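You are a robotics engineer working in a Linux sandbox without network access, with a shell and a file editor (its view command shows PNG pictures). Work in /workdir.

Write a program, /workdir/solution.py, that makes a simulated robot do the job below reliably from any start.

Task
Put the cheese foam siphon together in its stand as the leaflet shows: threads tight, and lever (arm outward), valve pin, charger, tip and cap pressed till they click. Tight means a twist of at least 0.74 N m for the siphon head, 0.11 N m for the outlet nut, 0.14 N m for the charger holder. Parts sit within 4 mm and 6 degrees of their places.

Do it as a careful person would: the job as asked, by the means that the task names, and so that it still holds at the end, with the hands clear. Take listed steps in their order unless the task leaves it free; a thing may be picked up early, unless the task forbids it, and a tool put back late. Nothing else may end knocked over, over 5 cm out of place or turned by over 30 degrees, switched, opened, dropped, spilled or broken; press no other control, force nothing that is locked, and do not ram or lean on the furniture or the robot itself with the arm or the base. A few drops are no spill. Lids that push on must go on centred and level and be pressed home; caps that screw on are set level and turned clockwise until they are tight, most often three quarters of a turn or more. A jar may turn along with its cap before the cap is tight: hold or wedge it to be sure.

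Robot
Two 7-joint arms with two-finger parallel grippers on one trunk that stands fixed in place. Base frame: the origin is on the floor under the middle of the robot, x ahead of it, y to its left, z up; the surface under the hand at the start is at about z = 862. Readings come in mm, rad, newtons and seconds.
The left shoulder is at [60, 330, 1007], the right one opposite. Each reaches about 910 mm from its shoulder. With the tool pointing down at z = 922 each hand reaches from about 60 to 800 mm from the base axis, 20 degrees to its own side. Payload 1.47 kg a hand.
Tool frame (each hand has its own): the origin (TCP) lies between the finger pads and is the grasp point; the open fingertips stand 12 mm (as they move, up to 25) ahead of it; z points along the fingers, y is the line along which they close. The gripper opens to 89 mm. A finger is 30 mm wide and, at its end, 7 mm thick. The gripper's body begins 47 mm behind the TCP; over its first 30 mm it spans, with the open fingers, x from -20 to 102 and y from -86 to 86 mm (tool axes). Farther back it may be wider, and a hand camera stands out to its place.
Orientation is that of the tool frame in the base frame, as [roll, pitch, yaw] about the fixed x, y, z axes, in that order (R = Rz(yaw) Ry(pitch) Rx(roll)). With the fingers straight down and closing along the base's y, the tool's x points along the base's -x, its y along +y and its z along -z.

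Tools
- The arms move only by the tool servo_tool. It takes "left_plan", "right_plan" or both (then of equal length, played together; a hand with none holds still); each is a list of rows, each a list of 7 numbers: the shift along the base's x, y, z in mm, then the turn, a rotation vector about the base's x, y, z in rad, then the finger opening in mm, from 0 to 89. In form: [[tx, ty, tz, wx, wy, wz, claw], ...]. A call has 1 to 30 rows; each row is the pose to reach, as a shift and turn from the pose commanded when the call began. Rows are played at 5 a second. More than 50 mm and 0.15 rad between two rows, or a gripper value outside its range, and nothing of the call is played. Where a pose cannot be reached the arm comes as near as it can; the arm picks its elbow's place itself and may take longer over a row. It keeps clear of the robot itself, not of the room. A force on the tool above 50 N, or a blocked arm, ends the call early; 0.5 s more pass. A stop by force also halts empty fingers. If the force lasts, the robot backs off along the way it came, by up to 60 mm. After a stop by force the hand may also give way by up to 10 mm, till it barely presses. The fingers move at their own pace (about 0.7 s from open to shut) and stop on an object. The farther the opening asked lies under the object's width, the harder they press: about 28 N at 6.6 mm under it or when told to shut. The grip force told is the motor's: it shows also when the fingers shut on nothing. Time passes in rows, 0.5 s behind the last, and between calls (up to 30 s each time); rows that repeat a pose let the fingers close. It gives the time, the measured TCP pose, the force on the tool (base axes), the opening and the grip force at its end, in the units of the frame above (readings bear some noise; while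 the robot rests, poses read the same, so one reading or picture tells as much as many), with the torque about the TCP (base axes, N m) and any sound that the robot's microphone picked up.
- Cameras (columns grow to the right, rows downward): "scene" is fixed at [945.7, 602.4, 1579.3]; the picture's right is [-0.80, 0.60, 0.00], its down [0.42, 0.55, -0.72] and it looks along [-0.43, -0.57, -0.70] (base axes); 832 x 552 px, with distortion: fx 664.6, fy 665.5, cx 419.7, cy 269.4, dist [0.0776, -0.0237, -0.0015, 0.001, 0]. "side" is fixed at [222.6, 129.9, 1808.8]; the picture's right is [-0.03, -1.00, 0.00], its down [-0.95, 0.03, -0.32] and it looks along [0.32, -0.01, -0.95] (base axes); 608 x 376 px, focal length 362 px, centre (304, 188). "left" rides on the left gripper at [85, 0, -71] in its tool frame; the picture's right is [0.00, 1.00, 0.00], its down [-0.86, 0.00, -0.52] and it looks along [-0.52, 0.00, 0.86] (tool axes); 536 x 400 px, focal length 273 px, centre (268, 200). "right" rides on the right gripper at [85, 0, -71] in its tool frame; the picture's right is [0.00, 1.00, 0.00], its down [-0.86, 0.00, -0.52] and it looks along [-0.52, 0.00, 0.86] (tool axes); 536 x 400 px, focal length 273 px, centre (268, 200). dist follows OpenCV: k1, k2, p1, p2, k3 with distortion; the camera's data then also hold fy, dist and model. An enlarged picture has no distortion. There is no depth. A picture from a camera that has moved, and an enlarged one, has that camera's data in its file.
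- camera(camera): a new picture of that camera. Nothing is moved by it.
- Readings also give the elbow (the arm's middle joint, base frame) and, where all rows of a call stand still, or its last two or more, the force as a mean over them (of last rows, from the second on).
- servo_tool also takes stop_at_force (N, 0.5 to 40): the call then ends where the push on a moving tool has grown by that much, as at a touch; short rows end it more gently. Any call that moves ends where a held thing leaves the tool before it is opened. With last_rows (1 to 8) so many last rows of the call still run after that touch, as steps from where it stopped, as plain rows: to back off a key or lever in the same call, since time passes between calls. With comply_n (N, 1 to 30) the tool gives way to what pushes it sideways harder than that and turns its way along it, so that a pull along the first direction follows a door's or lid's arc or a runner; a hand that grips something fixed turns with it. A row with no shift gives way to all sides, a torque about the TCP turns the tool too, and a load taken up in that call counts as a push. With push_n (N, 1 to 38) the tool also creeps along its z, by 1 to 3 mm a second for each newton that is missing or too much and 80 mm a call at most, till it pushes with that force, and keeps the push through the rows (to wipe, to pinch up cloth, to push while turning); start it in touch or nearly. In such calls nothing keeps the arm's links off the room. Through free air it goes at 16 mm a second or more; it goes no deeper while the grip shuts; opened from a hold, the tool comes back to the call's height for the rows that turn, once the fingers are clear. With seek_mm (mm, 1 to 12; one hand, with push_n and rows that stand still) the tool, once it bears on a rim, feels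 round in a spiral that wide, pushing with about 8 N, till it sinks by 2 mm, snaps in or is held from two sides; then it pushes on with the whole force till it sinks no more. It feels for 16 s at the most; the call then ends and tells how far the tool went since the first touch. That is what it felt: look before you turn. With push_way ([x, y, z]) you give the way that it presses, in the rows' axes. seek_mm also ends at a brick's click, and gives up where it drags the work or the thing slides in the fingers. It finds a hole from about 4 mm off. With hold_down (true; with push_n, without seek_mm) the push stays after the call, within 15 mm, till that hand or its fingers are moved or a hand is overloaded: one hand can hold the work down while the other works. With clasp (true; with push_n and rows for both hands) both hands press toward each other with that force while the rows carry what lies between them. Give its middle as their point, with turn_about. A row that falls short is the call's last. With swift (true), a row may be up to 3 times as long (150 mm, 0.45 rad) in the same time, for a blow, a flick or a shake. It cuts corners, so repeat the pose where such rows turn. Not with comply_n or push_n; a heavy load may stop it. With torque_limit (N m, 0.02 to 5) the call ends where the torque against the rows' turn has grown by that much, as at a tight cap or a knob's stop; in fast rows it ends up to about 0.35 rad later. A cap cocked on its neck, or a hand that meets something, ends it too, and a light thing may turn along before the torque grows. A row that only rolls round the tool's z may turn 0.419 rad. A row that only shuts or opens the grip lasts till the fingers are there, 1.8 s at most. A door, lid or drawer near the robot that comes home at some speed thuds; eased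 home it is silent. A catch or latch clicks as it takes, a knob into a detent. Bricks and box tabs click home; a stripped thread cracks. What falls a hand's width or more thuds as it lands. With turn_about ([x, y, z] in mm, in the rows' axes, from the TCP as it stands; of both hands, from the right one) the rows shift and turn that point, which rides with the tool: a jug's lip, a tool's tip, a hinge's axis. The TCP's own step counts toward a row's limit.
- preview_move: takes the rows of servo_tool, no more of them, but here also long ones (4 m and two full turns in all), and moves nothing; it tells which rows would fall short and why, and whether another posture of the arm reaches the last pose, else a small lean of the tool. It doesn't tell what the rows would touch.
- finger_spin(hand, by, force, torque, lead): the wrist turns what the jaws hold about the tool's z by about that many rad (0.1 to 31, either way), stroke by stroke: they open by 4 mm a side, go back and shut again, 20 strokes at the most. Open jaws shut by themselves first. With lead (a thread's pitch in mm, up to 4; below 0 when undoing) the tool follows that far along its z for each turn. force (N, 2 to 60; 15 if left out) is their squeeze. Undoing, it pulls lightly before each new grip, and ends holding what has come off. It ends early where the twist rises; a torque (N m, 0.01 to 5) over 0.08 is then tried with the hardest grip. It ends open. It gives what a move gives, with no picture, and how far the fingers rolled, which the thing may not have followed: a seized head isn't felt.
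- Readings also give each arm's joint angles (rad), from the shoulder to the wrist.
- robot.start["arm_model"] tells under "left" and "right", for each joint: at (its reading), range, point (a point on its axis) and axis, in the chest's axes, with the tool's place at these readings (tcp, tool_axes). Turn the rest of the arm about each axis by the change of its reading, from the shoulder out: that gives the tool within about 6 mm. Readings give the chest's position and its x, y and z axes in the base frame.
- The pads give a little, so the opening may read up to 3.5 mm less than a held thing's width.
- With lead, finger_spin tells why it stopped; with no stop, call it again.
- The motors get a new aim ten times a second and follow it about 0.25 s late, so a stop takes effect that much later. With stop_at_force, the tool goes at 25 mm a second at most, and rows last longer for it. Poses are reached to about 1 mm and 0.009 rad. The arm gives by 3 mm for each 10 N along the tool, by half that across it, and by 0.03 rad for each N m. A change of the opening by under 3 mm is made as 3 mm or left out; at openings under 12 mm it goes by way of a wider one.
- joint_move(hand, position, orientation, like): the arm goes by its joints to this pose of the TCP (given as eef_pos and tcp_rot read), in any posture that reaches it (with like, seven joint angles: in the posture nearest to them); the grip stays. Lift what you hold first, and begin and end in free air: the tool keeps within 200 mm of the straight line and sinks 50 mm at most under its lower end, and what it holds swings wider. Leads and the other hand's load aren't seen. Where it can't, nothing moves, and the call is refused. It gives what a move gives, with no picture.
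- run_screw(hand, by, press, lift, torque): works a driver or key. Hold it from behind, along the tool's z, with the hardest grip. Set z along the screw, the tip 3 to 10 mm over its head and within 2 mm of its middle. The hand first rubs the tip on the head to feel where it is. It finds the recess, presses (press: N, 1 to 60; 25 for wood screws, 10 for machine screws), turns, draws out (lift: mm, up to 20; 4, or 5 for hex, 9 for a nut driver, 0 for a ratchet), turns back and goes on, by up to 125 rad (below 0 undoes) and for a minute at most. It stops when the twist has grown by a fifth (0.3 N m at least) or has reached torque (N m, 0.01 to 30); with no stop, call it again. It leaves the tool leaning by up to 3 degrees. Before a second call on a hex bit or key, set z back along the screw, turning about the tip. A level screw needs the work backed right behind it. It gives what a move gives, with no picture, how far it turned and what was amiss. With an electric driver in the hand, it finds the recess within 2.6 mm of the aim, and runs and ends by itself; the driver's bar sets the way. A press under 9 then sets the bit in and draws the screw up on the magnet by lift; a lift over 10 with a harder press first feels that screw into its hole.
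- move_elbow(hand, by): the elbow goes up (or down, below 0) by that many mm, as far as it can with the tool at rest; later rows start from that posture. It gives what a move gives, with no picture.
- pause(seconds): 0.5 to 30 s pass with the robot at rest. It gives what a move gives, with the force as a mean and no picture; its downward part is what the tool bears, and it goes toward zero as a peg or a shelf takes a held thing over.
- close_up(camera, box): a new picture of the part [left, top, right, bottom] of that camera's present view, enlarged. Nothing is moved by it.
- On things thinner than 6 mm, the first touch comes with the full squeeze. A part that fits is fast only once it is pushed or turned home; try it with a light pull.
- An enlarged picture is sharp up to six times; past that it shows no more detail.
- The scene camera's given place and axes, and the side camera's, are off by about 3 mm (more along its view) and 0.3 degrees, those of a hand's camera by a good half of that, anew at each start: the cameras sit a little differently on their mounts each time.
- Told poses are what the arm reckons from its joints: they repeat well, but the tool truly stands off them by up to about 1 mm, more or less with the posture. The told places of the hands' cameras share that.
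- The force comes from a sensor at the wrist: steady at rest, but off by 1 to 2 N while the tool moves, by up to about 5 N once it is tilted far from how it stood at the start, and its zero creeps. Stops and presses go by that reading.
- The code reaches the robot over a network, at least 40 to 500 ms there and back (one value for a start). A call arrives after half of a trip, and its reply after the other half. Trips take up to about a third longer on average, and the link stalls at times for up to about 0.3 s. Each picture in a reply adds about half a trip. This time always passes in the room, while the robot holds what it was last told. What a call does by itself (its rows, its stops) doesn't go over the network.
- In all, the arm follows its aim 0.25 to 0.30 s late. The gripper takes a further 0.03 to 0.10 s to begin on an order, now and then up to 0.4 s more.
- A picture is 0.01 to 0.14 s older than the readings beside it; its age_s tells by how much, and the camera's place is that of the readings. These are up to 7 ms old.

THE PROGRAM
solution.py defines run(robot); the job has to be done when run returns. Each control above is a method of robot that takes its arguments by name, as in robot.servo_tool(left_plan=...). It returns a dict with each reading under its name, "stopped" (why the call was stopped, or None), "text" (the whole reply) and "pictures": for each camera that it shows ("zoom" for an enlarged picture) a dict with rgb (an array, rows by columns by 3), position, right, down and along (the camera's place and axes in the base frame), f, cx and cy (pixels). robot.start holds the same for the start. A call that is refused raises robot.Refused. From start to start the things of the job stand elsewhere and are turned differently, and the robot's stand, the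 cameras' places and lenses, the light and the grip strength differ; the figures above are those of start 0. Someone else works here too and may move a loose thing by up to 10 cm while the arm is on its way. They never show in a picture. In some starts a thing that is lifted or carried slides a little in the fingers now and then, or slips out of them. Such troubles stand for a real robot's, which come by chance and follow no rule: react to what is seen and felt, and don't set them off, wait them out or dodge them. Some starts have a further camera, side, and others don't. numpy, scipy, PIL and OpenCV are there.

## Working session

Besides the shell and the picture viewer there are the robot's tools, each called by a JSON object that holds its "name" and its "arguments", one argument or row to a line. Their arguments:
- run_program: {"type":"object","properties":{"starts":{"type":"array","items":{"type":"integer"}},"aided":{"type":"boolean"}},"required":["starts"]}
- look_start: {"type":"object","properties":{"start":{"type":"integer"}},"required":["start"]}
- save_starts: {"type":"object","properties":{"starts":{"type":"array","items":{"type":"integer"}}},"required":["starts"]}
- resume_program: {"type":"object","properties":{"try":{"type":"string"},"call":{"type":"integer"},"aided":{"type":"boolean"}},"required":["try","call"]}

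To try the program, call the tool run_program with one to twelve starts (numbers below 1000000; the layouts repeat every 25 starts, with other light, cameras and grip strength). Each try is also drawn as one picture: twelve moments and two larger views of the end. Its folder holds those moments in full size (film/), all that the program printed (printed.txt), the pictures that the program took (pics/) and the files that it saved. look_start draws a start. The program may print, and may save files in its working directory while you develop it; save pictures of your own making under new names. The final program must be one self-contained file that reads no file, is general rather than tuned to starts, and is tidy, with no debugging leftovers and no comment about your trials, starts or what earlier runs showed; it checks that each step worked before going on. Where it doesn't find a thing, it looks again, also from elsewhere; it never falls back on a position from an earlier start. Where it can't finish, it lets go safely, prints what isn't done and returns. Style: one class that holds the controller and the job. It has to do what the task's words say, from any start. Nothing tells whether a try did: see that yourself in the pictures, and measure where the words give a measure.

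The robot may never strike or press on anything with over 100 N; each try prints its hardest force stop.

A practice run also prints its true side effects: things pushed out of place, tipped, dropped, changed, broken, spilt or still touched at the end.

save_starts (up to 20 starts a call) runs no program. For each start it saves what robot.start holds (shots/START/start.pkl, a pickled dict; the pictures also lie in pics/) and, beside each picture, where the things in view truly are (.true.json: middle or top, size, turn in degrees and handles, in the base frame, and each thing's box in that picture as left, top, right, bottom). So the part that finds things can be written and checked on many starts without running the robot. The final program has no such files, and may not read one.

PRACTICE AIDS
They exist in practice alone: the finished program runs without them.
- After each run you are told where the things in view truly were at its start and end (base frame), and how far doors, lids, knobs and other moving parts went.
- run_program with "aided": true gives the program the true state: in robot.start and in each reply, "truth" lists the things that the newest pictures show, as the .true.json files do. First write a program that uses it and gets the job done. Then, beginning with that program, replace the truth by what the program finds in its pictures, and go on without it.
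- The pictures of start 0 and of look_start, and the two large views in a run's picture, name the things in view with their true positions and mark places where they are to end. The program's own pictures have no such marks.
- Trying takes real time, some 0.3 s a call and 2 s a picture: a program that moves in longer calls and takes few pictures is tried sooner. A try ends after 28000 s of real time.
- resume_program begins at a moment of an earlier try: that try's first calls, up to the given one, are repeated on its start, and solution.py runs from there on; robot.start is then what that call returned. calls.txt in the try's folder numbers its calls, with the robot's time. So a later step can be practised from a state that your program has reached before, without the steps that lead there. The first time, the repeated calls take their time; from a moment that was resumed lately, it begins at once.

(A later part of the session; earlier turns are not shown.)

```bash
cd /workdir; cat src/2_plan.py
```

```text
    # ------------------------------------------------------------------ postures, clearance and paths

    def links(self, hand, joints):
        """The tool's pose and the places of elbow and wrist at these joint angles."""
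        q = np.moveaxis(joints * JOINT_SIGNS[hand], -1, 0)
        elbow = shift(self.shoulder[hand]) @ turn(Z, q[0]) @ turn(Y, q[1]) @ turn(Z, q[2]) @ shift(UPPER_ARM)
        wrist = elbow @ turn(Y, q[3]) @ shift(FOREARM)
        return wrist @ turn(Z, q[4]) @ turn(Y, q[5]) @ shift(WRIST) @ turn(Z, q[6] + np.pi), place(elbow), place(wrist)

    def posture(self, hand, tools, swing, flip):
        """Joint angles for the tool poses with the elbow swung so far, and their strain (inf: out of reach)."""
        upper, fore = size(UPPER_ARM), size(FOREARM)
        kinks = np.arctan2(UPPER_ARM[0], UPPER_ARM[2]), np.arctan2(-FOREARM[0], FOREARM[2])
        z = axis(tools)
        back = place(tools) - WRIST[2] * z - self.shoulder[hand]
        x6 = flip * unit(np.cross(np.cross(back - upper * Z, z), z))
        for _ in range(9):
            wrist = back - WRIST[0] * x6
            span, out = size(wrist)[..., None], unit(wrist)
            along = np.clip((upper ** 2 - fore ** 2 + span ** 2) / (2 * span), -upper, upper)
            up = unit(Z - out * out[..., 2:])
            bend = np.cos(swing) * up + np.sin(swing) * np.cross(out, up)
            elbow = along * out + np.sqrt(upper ** 2 - along ** 2) * bend
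            y4, lower = np.cross(bend, out), unit(wrist - elbow)
            z4 = np.cos(kinks[1]) * lower + np.sin(kinks[1]) * np.cross(y4, lower)
            y6 = flip * unit(np.cross(z4, z))
            unsettled = size(np.cross(y6, z) - x6)
            x6 = unit(0.3 * x6 + np.cross(y6, z))
        x4 = np.cross(y4, z4)
        q4 = sum(kinks) + np.arccos(np.clip(dot(unit(elbow), lower), -1, 1))
        x3 = np.cos(q4)[..., None] * x4 + np.sin(q4)[..., None] * z4
        z3 = np.cross(x3, y4)
        side = np.where(x3[..., 2] > 0, -1, 1)
        q = np.stack([bearing(side[..., None] * z3), side * np.arccos(np.clip(z3[..., 2], -1, 1)),
                      np.arctan2(side * y4[..., 2], -side * x3[..., 2]), q4,
                      np.arctan2(-dot(y6, x4), dot(y6, y4)), np.arctan2(dot(np.cross(z4, z), y6), dot(z4, z)),
                      np.arctan2(-dot(axis(tools, 0), y6), -dot(axis(tools, 0), x6))], -1) * JOINT_SIGNS[hand]
        spare = np.minimum(q - self.limits[hand][:, 0], self.limits[hand][:, 1] - q).min(-1)
        span = span[..., 0]
        strain = (0.5 * swing ** 2 + 4 * np.maximum(0.5 - spare, 0) + 4 * np.maximum(0.6 - abs(q[..., 5]), 0)
                  + np.maximum(span - 600, 0) / 25 + np.maximum(280 - span, 0) / 50
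                  + 2 * np.maximum(q[..., 5] - 2.3, 0) + (q[..., 5] < 0) + 5 * np.maximum(-q[..., 5] - 0.7, 0)
                  + np.maximum(160 - size(wrist[..., :2]), 0) / 50
                  + np.maximum(-np.sign(self.shoulder[hand][1]) * wrist[..., 1] - wrist[..., 0] - 30, 0) / 80)
        good = (unsettled < 0.02) & (spare > 0.12) & (span < 638) & (span > 210) & (abs(q[..., 5]) > 0.25)
        return q, np.where(good & (q[..., 5] < 2.7) & (elbow[..., 2] > 40), strain, np.inf)

    def balls(self, name):
        """Balls (x, y, z, radius) that fill a thing out, in its own frame."""
        if ("balls", name) not in self.cache:
            found = []
            for profile, local in self.pieces(name):
                for (r0, z0, _), (r1, z1, _) in zip(PROFILES[profile], PROFILES[profile][1:]):
                    if z1 <= z0:
                        continue
                    ball = min(r0, r1, (z1 - z0) / 2 + 0.5, 14)
                    for share in np.linspace(0, 1, 1 + int((z1 - z0) / max(ball, 3))):
                        height = z0 + ball - 0.5 + share * (z1 - z0 - 2 * ball + 1)
                        ring = np.interp(height, (z0, z1), (r0, r1)) - ball
                        points = ring * heading(circle(1 + int(2 * np.pi * ring / max(ball, 8)))) + height * Z
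                        found += [(*p, ball) for p in carry(local, points)]
            for low, high, _ in BOXES.get(name, []):
                step, ball = (16, 12) if name == "leaflet" else (7, 2)
                spans = [np.linspace(a + ball, b - ball, 1 + int((b - a) / step)) for a, b in zip(low, high)]
                found += [(*p, ball) for p in itertools.product(*spans)]
            self.cache["balls", name] = np.array(found)
        return self.cache["balls", name]

    def balls_at(self, name, pose):
        balls = self.balls(name)
        return np.c_[carry(pose, balls[:, :3]), balls[:, 3]]

    def arm_balls(self, hand, joints):
        """The tool's pose, and the middles and radii of balls round wrist, forearm and upper arm."""
        tool, elbow, wrist = self.links(hand, joints)
        middles = [place(tool) - 190 * axis(tool), place(tool) - 245 * axis(tool)]
        middles += [wrist + share * (elbow - wrist) for share in (0, 0.2, 0.4, 0.6, 0.8, 1)]
        middles += [(elbow + self.shoulder[hand]) / 2]
        return tool, np.stack(middles, -2), np.array([50, 60, 80, 75, 75, 80, 85, 85, 80])

    def obstacles(self, hand, ignore=()):
        """Balls round all that this hand has to keep clear of."""
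        found = [self.balls_at(name, pose) for name, pose in {**self.lost, **self.poses}.items() if name not in ignore]
        found.append([(*(self.shoulder[h] - drop * Z), 75) for h in HANDS for drop in (0, 70, 140)])
        other = OTHER[hand]
        if other not in ignore:
            tool, middles, radii = self.arm_balls(other, self.joints(other))
            points = np.concatenate([np.column_stack(grid(*np.linspace(*box, 3).T))
                                     for box in hand_boxes(self.opening(other))])
            points = carry(tool, np.r_[points, points * (1, -1, 1)])
            found += [np.c_[middles, radii], np.c_[points, np.full(len(points), 4)],
                      [(*carry(tool, -115 * Z), 55)]]
            if self.held[other]:
                found.append(self.balls_at(self.held[other][0], tool @ self.held[other][1]))
        return np.concatenate(found)

    def floor(self, points):
        """The height of mat or table under the points."""
        return np.where(self.mat_margin(points) > -2, MAT_Z, TABLE_Z)

    def block_top(self, points, margin):
        """The height of the drying block under those points that lie so far inside its steps' edges, else 0."""
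        heights = np.zeros(points.shape[:-1])
        for low, high, _ in BOXES["block"] * ("block" in self.poses):
            local = carry(inverse(self.poses["block"]), points)
            heights[np.minimum(local - low, high - local)[..., :2].min(-1) > margin] = MAT_Z + high[2]
        return heights

    def mat_margin(self, points):
        """How far inside the mat's edge the points lie."""
        return (MAT_HALF - abs((points - place(self.mat)) @ self.mat[:3, :2])).min(-1)

    def hand_clearance(self, tools, opening, obstacles, load=None):
        """The room between the hand, with its load, and the obstacles or the table, up to 40 mm."""
        boxes = hand_boxes(opening)
        if load:
            balls = self.balls_at(*load)
            balls[:, 1] = abs(balls[:, 1])
            low, high = (balls[:, :3] - balls[:, 3:]).min(0), (balls[:, :3] + balls[:, 3:]).max(0)
            boxes = np.r_[boxes, [[low, high]]]
        corners = carry(tools, np.r_[box_corners(boxes), box_corners(boxes) * (1, -1, 1)])
        fingertips = np.arange(corners.shape[1]) % (8 * len(boxes)) < 16
        room = np.minimum((corners[..., 2] - self.floor(corners) + 9 * fingertips).min(-1) - 1, 40)
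        low, high = corners.min((0, 1)), corners.max((0, 1))
        obstacles = obstacles[box_distance(obstacles[:, :3], np.array([[low, high]]))[:, 0] < obstacles[:, 3] + 40]
        local = carry(inverse(tools), obstacles[:, :3])
        local[..., 1] = abs(local[..., 1])
        outside = np.maximum(boxes[:, 0].min(0) - local, local - boxes[:, 1].max(0)).max(-1)
        which, ball = np.nonzero(outside < obstacles[:, 3] + 40)
        np.minimum.at(room, which, box_distance(local[which, ball], boxes).min(1) - obstacles[ball, 3])
        return room

    def arm_clearance(self, hand, joints, obstacles):
        """The room between the arm's links and the obstacles or the table."""
        _, middles, radii = self.arm_balls(hand, joints)
        middles, radii = middles[:, :-1], radii[:-1]
        coarse = obstacles[(obstacles[:, 3] > 20) | (np.arange(len(obstacles)) % 5 == 0)]
        gaps = np.column_stack([np.minimum((cdist(points, coarse[:, :3]) - coarse[:, 3]).min(1), points[:, 2] - MAT_Z)
                                for points in middles.swapaxes(0, 1)])
        return (gaps - radii).min(-1)

    def rank(self, hand, routes, costs=0.0, opening=None, ignore=(), room=8.0, load=None, grasp=None, keep=100):
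        """Rate routes (short runs of tool poses); returns (cost, index, first joint angles), best first.

        With grasp, a thing and some widths, the fingers also need room to close so far at the route's last poses.
        """
        routes = routes[:, None] if routes.ndim == 3 else routes
        opening = self.opening(hand) if opening is None else opening
        solved = [self.posture(hand, routes, swing, flip) for swing in (0, -0.35, 0.35, -0.7, 0.7) for flip in (1, -1)]
        joints, strain = (np.stack(column, 1) for column in zip(*solved))
        cost = strain.max(-1) + np.reshape(costs, (-1, 1)) + 0.12 * size(joints[:, :, 0] - self.joints(hand))
        cost[abs(np.diff(joints[..., 3:], axis=2)).max((2, 3), initial=0) > 1.3] = np.inf
        order = np.argsort(cost.min(1))[:np.isfinite(cost.min(1)).sum()]
        obstacles = self.obstacles(hand, ignore)
        ranked = []
        for first in range(0, len(order), keep):
            batch = order[first:first + keep]
            if ranked and cost[batch[0]].min() > min(ranked)[0]:
                break
            gaps = np.min([self.hand_clearance(tools, opening, obstacles, load)
                           for tools in routes[batch].swapaxes(0, 1)], 0)
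            if grasp:
                beside = self.obstacles(hand, (*ignore, grasp[0]))
                for pose, width in enumerate(grasp[1:], 1 - len(grasp)):
                    gaps = np.minimum(gaps, self.hand_clearance(routes[batch, pose], width, beside))
            route, style = np.nonzero(np.isfinite(cost[batch]) & (gaps > room)[:, None])
            if len(route):
                chosen = joints[batch[route], style]
                arm = self.arm_clearance(hand, chosen.reshape(-1, 7), obstacles).reshape(len(route), -1).min(1)
                total = (cost[batch[route], style] + 1.5 * np.exp((room - gaps[route]) / (3 + abs(room)))
                         + np.exp(-np.maximum(arm, 0) / 15))
                ranked += [(c, i, tuple(q)) for c, i, q, gap in zip(total, batch[route], chosen[:, 0], arm) if gap > 3]
        return sorted(ranked)

    def foresee(self, hand, routes, ignore=(), **options):
        """Rate routes as they will be once the other hand is out of the way."""
        return self.rank(hand, routes, ignore=(*ignore, OTHER[hand]), **options)

    def effort(self, hand, routes, **options):
        return min(self.foresee(hand, routes, **options), default=[np.inf])[0]

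    def clearance(self, hand, joints, obstacles):
        """The room round hand, load and arm at each set of joint angles."""
        tools = self.links(hand, joints)[0]
        return np.minimum(self.hand_clearance(tools, self.opening(hand), obstacles, self.held[hand]),
                          self.arm_clearance(hand, joints, obstacles) + 12)

    def leg_cost(self, hand, start, end, obstacles):
        """The cost of a straight move of the joints; inf where it comes too near to something."""
        path = np.linspace(start, end, 4 + int(abs(end - start).sum() / 0.09))
        points = place(self.links(hand, path)[0])
        gaps = self.clearance(hand, path, obstacles)
        needed = np.minimum(np.minimum(gaps[0] - 2 + 0.15 * size(points - points[0]),
                                       gaps[-1] - 2 + 0.15 * size(points - points[-1])), 22)
        if (gaps < needed).any() or points[:, 0].min() < min(150, *points[[0, -1], 0]) - 1:
            return np.inf
        astray = max(-self.mat_margin(points).min(), 0) / (30 if self.held[hand] else 1000)
        return 0.6 + abs(end - start).max() + astray

    def detours(self, hand, start, goal, extra):
        """Joint angles that a way from start to goal may pass through: the obvious ones and so many random ones."""
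        nodes, random = [], np.random.default_rng(extra)
        for joints in (start, goal, (start + goal) / 2):
            tool = self.links(hand, joints)[0]
            inward = unit((self.shoulder[hand] - place(tool)) * (1, 1, 0))
            high = max(MAT_Z + 320 - tool[2, 3], 110) * Z
            steps = [70 * Z, -80 * axis(tool), high / 2 + 40 * Z, high, high + 120 * inward, 50 * Z + 130 * inward]
            steps += list(random.normal(40 * Z, 80, (extra // 4, 3)))
            nodes += [self.follow(hand, joints, step) for step in steps]
        for one, two in random.choice(nodes, (extra, 2)):
            mixed = one + random.random(7) * (two - one) + random.normal(0, 0.3, 7)
            nodes.append(np.clip(mixed, *(self.limits[hand] + JOINT_SPARE).T))
        return nodes

    def find_path(self, hand, goal, extra):
        """Joint angles to pass through on a clear way to the goal's, or None."""
        nodes = [self.joints(hand), goal] + self.detours(hand, self.joints(hand), goal, extra)
        obstacles = self.obstacles(hand)
        gaps = self.clearance(hand, np.array(nodes), obstacles)
        nodes = [node for i, node in enumerate(nodes) if i < 2 or gaps[i] > 18 and abs(node[5]) > 0.25]
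        queue, settled = [(0.0, 0.0, True, [0])], set()
        while queue:
            _, cost, checked, path = heapq.heappop(queue)
            if path[-1] in settled:
                continue
            here = nodes[path[-1]]
            if not checked:
                cost += self.leg_cost(hand, nodes[path[-2]], here, obstacles)
                if np.isfinite(cost):
                    heapq.heappush(queue, (cost + abs(nodes[1] - here).max(), cost, True, path))
                continue
            if path[-1] == 1:
                return [nodes[i] for i in path[1:]]
            settled.add(path[-1])
            for i, node in enumerate(nodes):
                guess = cost + 0.6 + abs(node - here).max() + abs(nodes[1] - node).max()
                heapq.heappush(queue, (guess, cost, False, path + [i]))
        return None

    def follow(self, hand, joints, step):
        """Joint angles near to the given ones that shift the tool by about this step."""
        goal = shift(step) @ self.links(hand, joints)[0]
        low, high = (self.limits[hand] + JOINT_SPARE).T
        for _ in range(8):
            tools = self.links(hand, joints + np.r_[np.zeros((1, 7)), 1e-4 * np.eye(7)])[0]
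            misses = np.c_[(place(goal) - place(tools)) / 150,
                           Rotation.from_matrix(goal[:3, :3] @ tools[:, :3, :3].swapaxes(1, 2)).as_rotvec()]
            slopes = (misses[0] - misses[1:]) / 1e-4
            change = slopes @ np.linalg.solve(slopes.T @ slopes + 0.03 * np.eye(6), misses[0])
            joints = np.clip(joints + change / max(1, abs(change).max() / 0.3), low, high)
        return joints

    def swing(self, hand, joints):
        """Move the joints to these angles, in parts where the way is long or bent; tells whether they got there."""
        path = np.linspace(self.joints(hand), joints, 13)
        tools = self.links(hand, path)[0]
        points = place(tools)
        between = max(path[[6, 5, 7, 4, 8]], key=lambda angles: min(abs(angles[5]), 0.3))
        length = max(size(points - np.linspace(points[0], points[-1], len(path))).max() / 45,
                     abs(joints - path[0]).max() / 1.4)
        if length > (1 if abs(between[5]) > 0.25 else 3) or points[:, 2].min() < points[[0, -1], 2].min() - 35:
            return self.swing(hand, between) and self.swing(hand, joints)
        try:
            reply = self.command("joint_move", hand=hand, position=points[-1].tolist(), like=joints.tolist(),
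                                 orientation=angles(tools[-1]))
        except self.robot.Refused:
            if abs(joints - path[0]).max() > 0.8:
                return False
            reply = self.slide(hand, tools[-1], pace=10, stop_at_force=8)
        self.aimed[hand] = place(self.tool(hand))
        return (not reply["stopped"] and size(place(self.tool(hand)) - points[-1]) < 10
                and abs(self.joints(hand) - joints)[3:].max() < 0.6)

    def reach(self, hand, routes, costs=0.0, **options):
        """Go on a clear way to the first pose of the best route that can be reached; returns its index, or None."""
        ranked, loaded = self.rank(hand, routes, costs, **options), bool(self.held[hand])
        for choice, extra in ((0, 0), (2, 0), (0, 40), (6, 0), (1, 44), (15, 48), (40, 52), (90, 56), (0, 100)):
            path = choice < len(ranked) and self.find_path(hand, np.array(ranked[choice][2]), extra)
            if not path:
                continue
            arrived = all(self.swing(hand, joints) for joints in path)
            if self.holds(hand) != loaded:
                break
            if size(self.force(hand)) > 16:
                self.nudge(hand, 30 * unit(self.force(hand)), pace=10)
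                break
            if arrived:
                return ranked[choice][1]
        return None

    def park(self, hand, insist=True):
        """Take the hand out to its own side, clear of the work; if need be, the other hand makes way for it."""
        side = np.sign(self.shoulder[hand][1])
        angle, radius, lean = grid(side * np.array([0.2, 0.5, 0.8]), (300, 350), (0, 0.5))
        spots = self.shoulder[hand] + radius[:, None] * heading(angle) + 150 * Z
        if size(spots - place(self.tool(hand))).min() < 20:
            return
        tools = shift(spots) @ turn(Z, angle) @ turn(Y, -lean) @ turn(X, np.pi)
        if self.reach(hand, tools, abs(angle - 0.5 * side), load=self.held[hand]) is None and insist:
            self.park(OTHER[hand], False)
            self.park(hand, False)

    def set_jaws(self, hand, opening):
        """Bring the empty fingers to this opening, where nothing is in their way; tells whether they got there."""
        before, tools, obstacles = self.opening(hand), self.tool(hand)[None], self.obstacles(hand)
        if self.claw[hand] == opening and abs(before - opening) < 2:
            return True
        gaps = [self.hand_clearance(tools, step, obstacles)[0] for step in np.linspace(before, opening, 9)]
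        for crowded in (min(gaps) < min(gaps[0] - 1, 8), True):
            if crowded:
                self.park(hand)
            self.nudge(hand, claw=opening)
            if self.opening(hand) < opening + 5:
                return True
            self.nudge(hand, claw=before)
        return False

    def bring(self, routes, opening, **options):
        """Bring the hand that suits them better to the best of the routes; returns the hand and what reach returns."""
        hand = min(HANDS, key=lambda hand: self.effort(hand, routes, opening=opening, **options))
        self.park(OTHER[hand])
        return hand, self.reach(hand, routes, **options) if self.set_jaws(hand, opening) else None
```

```bash
cd /workdir; cat src/0_head.py src/1_init.py
```

```text
"""Puts the cheese foam siphon together in its stand.

Units are mm, rad and newtons. A pose is a 4 x 4 matrix, in the base frame unless said otherwise.
A part's own frame has its origin in the middle of its foot, with z up as it sits in the siphon.
"""
import heapq
import itertools
import operator
import re

import cv2
import numpy as np
from scipy.spatial.distance import cdist
from scipy.spatial.transform import Rotation

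X, Y, Z = np.eye(3)
HANDS = ("left", "right")
OTHER = {"left": "right", "right": "left"}
WORTH, SCORE = operator.itemgetter("worth"), operator.itemgetter("score")

# The arm's links with all joints at zero; the left arm counts every other joint the other way round.
UPPER_ARM = np.array([52.5, 0, 293.0])
FOREARM = np.array([-77.5, 0, 342.5])
WRIST = np.array([-76.0, 0, 246.8])
JOINT_SIGNS = {"left": np.array([-1, 1, -1, 1, -1, 1, -1]), "right": np.ones(7)}
JOINT_SPARE = np.array([(0.1, -0.1), (0.1, -0.1), (0.1, -0.1), (0.9, -0.3), (0.1, -0.1), (0.6, -0.4), (0.1, -0.1)])

MAT_Z = 862.0
TABLE_Z = 850.0
MAT_HALF = np.array([187.5, 330.0])
LEAFLET_LEAN = 0.52
STAND_RADIUS = 60

# Turned shapes: (radius, height, colour of the face that begins there), from the foot's middle outward.
PROFILES = {
    "stand": [(0, 0, "steel"), (59.7, 0, "steel"), (59.7, 7.1, "steel"), (58.6, 8.9, "steel"), (36.6, 8.9, "steel"),
              (36.6, 38, "steel"), (33.6, 38, "steel"), (32.2, 36.4, "steel"), (32.2, 9.5, "steel"), (0, 9.5, None)],
    "bottle": [(0, 0, None), (25, 0, None), (30.85, 4.8, "mirror"), (30.85, 112.4, None), (21.85, 128.3, None),
               (21.85, 145.2, "steel"), (18.75, 145.2, "hollow"), (18.75, 20, "steel"), (0, 20, None)],
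    "sieve": [(0, 0, None), (15, 0, "white"), (17.6, 3, "white"), (17.6, 14, "white"), (21.5, 14, "white"),
              (21.5, 18, "white"), (15, 18, "steel"), (15, 3.1, "steel"), (0, 3.1, None)],
    "gasket": [(10.4, 0, "red"), (13, 0, "red"), (14.5, 1.5, "red"), (14.5, 6, "red"), (21.4, 6, "red"),
               (21.4, 10, "red"), (10.4, 10, "red"), (10.4, 0, None)],
    "head": [(0, 15, "steel"), (22.5, 15, "steel"), (22.5, 0, "steel"), (28.8, 0, "steel"), (29.05, 4.2, "black"),
             (29.05, 23.9, "steel"), (28.95, 28.9, "steel"), (26.93, 32, "steel"), (0, 32, None)],
    "outlet": [(0, 0, None), (7.95, 0, "steel"), (7.95, 11.4, "steel"), (7.45, 11.9, "steel"), (5.3, 11.9, "steel"),
               (4.5, 11.2, "steel"), (4.5, 0, "steel"), (0, 0, None)],
    "inlet": [(0, 0, None), (9.85, 0, "steel"), (9.85, 11.4, "steel"), (9.27, 11.9, "steel"), (5.6, 11.9, "steel"),
              (4.8, 11.2, "steel"), (4.8, 0, "steel"), (0, 0, None)],
    "peg": [(0, 0, None), (3, 0, "steel"), (3, 6, "steel"), (2, 7, "steel"), (0, 7, None)],
    "lever": [(0, 8, "black"), (3.9, 8, "black"), (3.9, 0, "black"), (7, 0, "black"), (7, 9.1, "black"),
              (6, 10.1, "black"), (0, 10.1, None)],
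    "stub": [(0, 0, "black"), (4, 0, "black"), (4, 6.5, None)],
    "bend": [(4, 0, "black"), (4, 3, None)],
    "arm": [(0, 0, "black"), (4, 0, "black"), (4, 19, None)],
    "pin": [(0, 0, "brass"), (2.8, 0, "brass"), (3.85, 1, "brass"), (3.85, 4, None), (3.85, 5.9, "brass"),
            (3.85, 24.1, None), (3.85, 26, "brass"), (3.85, 29, "brass"), (2.8, 30, "brass"), (0, 30, None)],
    "nut": [(0, 33, "black"), (8.9, 33, "black"), (8.9, 0, "black"), (11.6, 0, "black"), (11.6, 34.1, "black"),
            (10.6, 36, "black"), (4.8, 36, "black"), (4.8, 43, "black"), (3.8, 44, "black"), (0, 44, None)],
    "charger": [(0, 0, "blue"), (3.1, 0, "blue"), (4.1, 0.9, "blue"), (4.1, 12.7, "blue"), (7.8, 20, "blue"),
                (8.9, 25, "blue"), (8.9, 56.8, "blue"), (6.8, 62.9, "blue"), (0, 65.2, None)],
    "holder": [(0, 70, "black"), (11.5, 70, "black"), (11.5, 0, "steel"), (13.5, 0, "steel"),
               (13.5, 44.1, "black"), (13.8, 72, "steel"), (13.3, 74.3, "steel"), (11, 77, "steel"), (0, 77, None)],
    "tip": [(0, 8, None), (5.3, 8, None), (5.3, 0.8, None), (6.1, 0, "white"), (9.5, 0, "white"), (9.5, 16, "white"),
            (6, 22, "white"), (5, 31, "white"), (4, 33, "white"), (0, 33, None)],
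    "cap": [(0, 10, None), (5.8, 10, None), (5.8, 0, "yellow"), (9, 0, "yellow"), (9, 15, "yellow"),
            (7, 18, "yellow"), (0, 18, None)],
    "siphon": [(0, 0, None), (60, 0, None), (60, 9, None), (31, 9, None), (31, 250, None), (0, 250, None)],
    "post": [(0, 0, None), (7.5, 0, "blue"), (7.5, 19, "blue"), (3, 19, "blue"), (3, 27, "blue"), (0, 27, None)],
}
OUTLET = np.array([-17.0, 0, 32])
INLET = np.array([15.0, 0, 32])
PEG = np.array([-3.0, -21, 32])
ARM_END = np.array([28.1, 0, -18.1])
ARM_SLANT = -0.335
OFF_THE_ARM = np.array([5.3, 0, -15.1])

# Things that are more than one turned shape: (profile, where its foot is, its turn about y).
COMPOUNDS = {
    "head": [("head", (0, 0, 0), 0), ("outlet", OUTLET, 0), ("inlet", INLET, 0), ("peg", PEG, 0)],
    "bosses": [("outlet", OUTLET, 0), ("inlet", INLET, 0), ("peg", PEG, 0)],
    "lever": [("lever", (0, 0, 0), 0), ("stub", (8.5, 0, 6), 1.66), ("bend", (20.2, 0, 3.2), -0.96),
              ("arm", ARM_END, ARM_SLANT)],
    "tower": [("stand", (0, 0, 0), 0), ("bottle", (0, 0, 8), 0)],
    "block": [("post", (60, 6, 4), 0)],
    "leaflet": [],
}
# Square shapes: (lowest corner, highest corner, colour).
BOXES = {
    "block": [((-85, -29, 0), (85, 29, 4), "blue"), ((-85, -16, 4), (25, 28, 14), "blue")],
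    "leaflet": [((0, -210, 1), (3, 210, 305), "paper")],
}
# Colours against the mat's, as logarithms of lightness, green and warmth: (usual value, usual spread).
SHADES = np.float32([(1 / 3, 1 / 3, 1 / 3), (-0.5, 1, -0.5), (1, 0, -1)])
COLOURS = {
    "steel": ((-0.5, -0.10, 0.0), (2.0, 0.06, 0.2)), "white": ((0.3, -0.09, 0.04), (1.0, 0.055, 0.15)),
    "black": ((-1.6, -0.07, -0.02), (1.0, 0.075, 0.25)), "red": ((-0.7, -0.56, 1.08), (1.5, 0.35, 0.7)),
    "brass": ((-0.8, 0.28, 1.05), (1.5, 0.35, 0.75)), "yellow": ((-0.4, 0.38, 1.4), (1.5, 0.45, 0.9)),
    "blue": ((-0.7, -0.08, -0.8), (1.5, 0.25, 0.5)), "paper": ((0.2, -0.07, 0.08), (1.2, 0.1, 0.25)),
    "mirror": ((-0.5, -0.10, 0.0), (2.0, 0.07, 0.2)), "hollow": ((-1.4, -0.06, 0.0), (1.1, 0.1, 0.25)),
}
# The edges of these things show less clearly than those of the others.
FAINT = ("stand", "tower", "bottle", "head", "pin", "nut", "holder", "block", "leaflet")
# Where a camera looks over the mat from: (along the mat's x, to the hand's own side, height).
OVERLOOKS = ((0, 165, 380), (110, 230, 320), (-100, 230, 320), (110, 0, 320), (-100, 0, 320))
SURE, LIKELY, POSSIBLE = 0.8, 0.64, 0.44
SHOWN = 0.25
FACETS = 48
STANDING = ("stand", "bottle", "sieve", "gasket", "head", "cap", "block", "tower")
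REVERSIBLE = ("sieve", "gasket", "cap")
PARTS = ("stand", "bottle", "sieve", "gasket", "head", "lever", "pin", "nut", "charger", "holder", "tip", "cap")
SEARCH_ORDER = ("stand", "block", "bottle", "head", "sieve", "gasket", "holder", "charger", "cap", "pin", "nut", "tip",
                "lever")

# Where a part is taken: (height of the spot on its axis, width there, how far the fingertips reach past the spot,
# how far the spot may lie off the pads' middle, the height that has to stay bare to set the part in).
# With no bare height, the lying part is taken by its two ends, only to be laid elsewhere.
HANDLES = {
    "stand": [(26, 73.4, 11, 4, 10)], "bottle": [(85, 61.7, 12, 6, 45), (138, 43.7, 7, 7, 45)],
    "sieve": [(16, 43, 5, 9, 0)], "gasket": [(8, 43, 5, 9, -8)], "head": [(16, 58, 11, 4, -2)],
    "lever": [(5, 8, 4, 10, -99), (14, 8, 4, 7, 99), (5, 10.1, 6, 7, None), (23.3, 46.7, 5, 5, None),
              (5, 10.1, 4, 7, None), (5, 10.1, 4, 7, None)],
    "pin": [(22, 7.7, 4, 8, 13.3), (15, 30, 4, 7, None)], "nut": [(26, 23.2, 8, 7, 13.5), (22, 44, 8, 7, None)],
    "charger": [(46, 17.8, 8, 7, 22), (28, 17.8, 8, 7, 22), (32.6, 65.2, 8, 7, None)],
    "holder": [(56, 27.4, 9, 7, 40), (28, 27.4, 9, 7, 40), (38.5, 77, 9, 7, None)],
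    "tip": [(10.5, 19, 7, 7, 1.2), (16.5, 33, 7, 7, None)], "cap": [(10, 18, 6, 7, -4)],
}
# The axes of the lever's handles (arm twice, ring, end to end, the ring's two sides): (foot, turn about y).
LEVER_AXES = [(ARM_END, ARM_SLANT), (ARM_END, ARM_SLANT), ((0, 0, 0), 0), ((31.9, 0, -16.8), -0.983),
              ((0, 6, 0), 0), ((0, -6, 0), 0)]
WIDTHS = {name: handles[0][1] for name, handles in HANDLES.items()}
# Where a part goes: (the part that bears it, its place and turn on that, how deep the two engage).
SEATS = {
    "bottle": ("stand", 8 * Z, 0, 30), "sieve": ("bottle", 131 * Z, 0, 14), "gasket": ("sieve", 12 * Z, 0, 6),
    "head": ("bottle", 133 * Z, 0, 19), "lever": ("head", PEG, -np.pi / 2, 7), "pin": ("head", OUTLET, 0, 12),
    "nut": ("head", OUTLET, 0, 30), "charger": ("head", INLET, 0, 12), "holder": ("head", INLET, 0, 65),
    "tip": ("nut", 36 * Z, 0, 8), "cap": ("tip", 23 * Z, 0, 10),
}
SQUASHED = {"gasket": 28}
CLICKING = ("lever", "pin", "charger", "tip", "cap")
EASY_REACH = 520
EASY_PICK = 6.0
STROKE = -3.6
CROWN = {"head": 14, "nut": 20, "holder": 54}
TIGHT = {"head": 0.74, "nut": 0.11, "holder": 0.14}


def unit(v):
    return v / (np.linalg.norm(v, axis=-1, keepdims=True) + 1e-12)


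def dot(a, b):
    return np.sum(a * b, axis=-1)


def size(v):
    return np.linalg.norm(v, axis=-1)


def heading(azimuth, elevation=0.0):
    azimuth, elevation = np.broadcast_arrays(azimuth, elevation)
    return np.stack([np.cos(azimuth) * np.cos(elevation), np.sin(azimuth) * np.cos(elevation), np.sin(elevation)], -1)


def bearing(v):
    return np.arctan2(v[..., 1], v[..., 0])


def wrap(angle):
    return (angle + np.pi) % (2 * np.pi) - np.pi


def circle(count):
    return np.arange(count) * 2 * np.pi / count


def grid(*axes):
    return [a.ravel() for a in np.meshgrid(*axes, indexing="ij")]


def evenly(weights, count):
    """Indices of so many samples, spread by their weights."""
    shares = np.sort(np.arange(count) * 0.618034 % 1)
    return np.searchsorted(np.cumsum(weights), shares * weights.sum())[:count * (len(weights) > 0)]


def shift(*v):
    """The pose(s) of a plain shift, given as one vector or as x, y and z."""
    v = np.asarray(v[0]) if len(v) == 1 else np.stack(np.broadcast_arrays(*v), -1)
    pose = np.tile(np.eye(4), v.shape[:-1] + (1, 1))
    pose[..., :3, 3] = v
    return pose


def turn(axis, angle=1.0):
    """The pose(s) of a plain turn by the rotation vector axis * angle."""
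    vector = np.asarray(angle, float)[..., None] * axis
    pose = np.tile(np.eye(4), vector.shape[:-1] + (1, 1))
    pose[..., :3, :3] = Rotation.from_rotvec(vector.reshape(-1, 3)).as_matrix().reshape(vector.shape + (3,))
    return pose


def inverse(pose):
    return np.linalg.inv(pose)


def place(pose):
    return pose[..., :3, 3]


def axis(pose, i=2):
    return pose[..., :3, i]


def carry(pose, points):
    """Points given in the pose's frame, in the frame around it."""
    return points @ np.swapaxes(pose[..., :3, :3], -1, -2) + (place(pose)[..., None, :] if np.ndim(points) > 1
                                                             else place(pose))


def twist(start, end):
    """The rotation vector that turns one pose's axes into another's."""
    return Rotation.from_matrix((end @ inverse(start))[:3, :3]).as_rotvec()


def angles(pose):
    """Roll, pitch and yaw of a pose."""
    yaw = bearing(axis(pose, 0))
    rest = turn(Z, -yaw) @ pose
    return [float(np.arctan2(-rest[1, 2], rest[1, 1])), float(np.arctan2(-rest[2, 0], rest[0, 0])), float(yaw)]


def tip_ahead(opening):
    """How far the fingertips stand ahead of the TCP at this opening."""
    return np.sqrt(55.0 ** 2 - (opening / 2 - 9) ** 2) - 30.0


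def lifted(tool):
    """The tool's pose once it has lifted what it has gripped."""
    return shift(60 * unit(2 * Z - axis(tool))) @ tool


def hand_boxes(opening):
    """Boxes round the half of the hand on the tool's +y side, as (lowest corner, highest corner)."""
    y, z = opening / 2, tip_ahead(opening)
    return np.array([
        [(-15.5, y, z - 38), (15.5, y + 6.5, z)], [(-8.5, y, z - 45), (8.5, y + 13, z - 11.5)],
        [(-14, y + 1, z - 52), (14, y + 22, z - 38)], [(-14, y + 2, z - 75), (14, y + 38, z - 52)],
        [(-12, 0, -98), (12, y + 46, -48)], [(-26, 0, -82), (26, 57, -44)], [(-42, 0, -165), (42, 62, -78)],
        [(-62, 0, -124), (-35, 22, -74)], [(67, 0, -106), (114, 17, -55)], [(38, 0, -135), (85, 10, -80)]])


def box_distance(points, boxes):
    """Signed distance of each point (rows) to each box (columns)."""
    gap = np.maximum(boxes[:, 0] - points[:, None], points[:, None] - boxes[:, 1])
    return size(np.maximum(gap, 0)) + np.minimum(gap.max(-1), 0)


def box_corners(boxes):
    return np.array([corner for box in boxes for corner in itertools.product(*zip(box[0], box[1]))], float)


def boxes_cut(points, eye, boxes):
    """Whether the line from each point to the eye passes through one of the boxes."""
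    way = (eye - points + 1e-9)[:, None, None]
    reach = (boxes - points[:, None, None]) / way
    enter, leave = reach.min(2).max(-1), reach.max(2).min(-1)
    return (np.maximum(enter, 0.002) < np.minimum(leave, 1)).any(1)


def profile_cut(points, eye, profile):
    """Whether the line from each point to the eye passes through a face of the turned shape."""
    corners = np.array([corner[:2] for corner in profile], float)
    sides = np.diff(corners, axis=0)
    outward, upward = (unit(sides)[:, ::-1] * (1, -1)).T
    start, way = points[:, None], unit(eye - points)[:, None]
    level = outward * corners[:-1, 0] + upward * (corners[:-1, 1] - start[..., 2])
    a = outward ** 2 * dot(way[..., :2], way[..., :2]) - (upward * way[..., 2]) ** 2 + 1e-12
    b = outward ** 2 * dot(start[..., :2], way[..., :2]) + upward * way[..., 2] * level
    c = outward ** 2 * dot(start[..., :2], start[..., :2]) - level ** 2
    far = (np.multiply.outer((1, -1), np.sqrt(np.maximum(b ** 2 - a * c, 0))) - b) / a
    hits = start + far[..., None] * way
    off = np.stack([size(hits[..., :2]), hits[..., 2]], -1) - corners[:-1]
    on_face = size(off - np.clip(dot(off, sides) / dot(sides, sides), 0, 1)[..., None] * sides) < 0.01
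    return (on_face & (far > 0)).any((0, 2))


def displaced(pose, middle, change):
    """The pose after a shift (first three numbers) and a turn (last three) about a point of its own."""
    pivot = carry(pose, middle)
    return shift(pivot + change[:3]) @ turn(change[3:]) @ shift(-pivot) @ pose


class SiphonAssembler:
    """The controller of both arms and their cameras, and the job itself."""

    def __init__(self, robot):
        self.robot = robot
        self.state = dict(robot.start)
        model = robot.start["arm_model"]
        self.shoulder = {h: np.add(robot.start["chest position"], model[h]["point"][0]) for h in HANDS}
        self.limits = {h: np.array(model[h]["range"]) for h in HANDS}
        self.claw = {h: 89.0 for h in HANDS}
        self.aimed = {h: place(self.tool(h)) for h in HANDS}
        self.held = {h: None for h in HANDS}      # (part, its pose in the tool frame)
        self.gripped = {}                         # the opening with which each hand took its part
        self.poses = {}                           # of the things that are not in a hand
        self.lost = {}                            # where to look first for parts that slipped or weren't seen
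        self.unclear = []                         # spots where a part didn't show in the hand's own shade
        self.built = []                           # the parts that sit in the siphon
        self.done = []                            # those of them that are fast and checked
        self.misses = []                          # tool poses where a grip has failed
        self.clicks = 0
        self.mat = None
        self.site = None                          # where the stand is to be
        self.lane = []                            # points on its way there, while it isn't there yet
        self.lenses = dict(robot.start["pictures"])
        self.mount = {h: inverse(self.tool(h)) @ self.camera_pose(self.lenses[h]) for h in HANDS}
        self.mount_error = {h: np.zeros(3) for h in HANDS}
        self.mat_colour = {}
        self.cache = {}

    # ------------------------------------------------------------------ readings and plain moves

    def command(self, control, **arguments):
        reply = getattr(self.robot, control)(**arguments)
        self.state.update(reply)
        self.clicks += bool(re.search("heard:.*(snap|click)", reply["text"]))
        return reply

    def tool(self, hand):
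        pose = shift(self.state[hand + "_eef_pos"])
        pose[:3, :3] = Rotation.from_euler("xyz", self.state[hand + "_tcp_rot"]).as_matrix()
        return pose

    def joints(self, hand):
        return np.array(self.state[hand + "_joint angles"])

    def opening(self, hand):
        return float(np.clip(self.state[hand + "_gripper_width"], 0, 89))

    def force(self, hand):
        return np.array(self.state[hand + "_contact_force"])

    def nudge(self, hand, by=(0, 0, 0), rotation=(0, 0, 0), claw=None, pace=30.0, swing=0.14, rest=0, **options):
        """Shift and turn the tool along a straight line, by pace mm and swing rad a row at most."""
        if claw is not None:
            self.claw[hand] = float(np.clip(claw, 0, 89))
        count = int(np.clip(np.ceil(max(size(by) / pace, size(rotation) / swing)), 1, 30 - rest))
        rows = [[float(v) for v in np.r_[by, rotation] * min(i + 1, count) / count] + [self.claw[hand]]
                for i in range(count + rest)]
        reply = self.command("servo_tool", **{hand + "_plan": rows}, **options)
        self.aimed[hand] = place(self.tool(hand)) if reply["stopped"] else self.aimed[hand] + by
        return reply

    def slide(self, hand, goal, **options):
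        now = self.tool(hand)
        return self.nudge(hand, place(goal) - place(now), twist(now, goal), **options)
```

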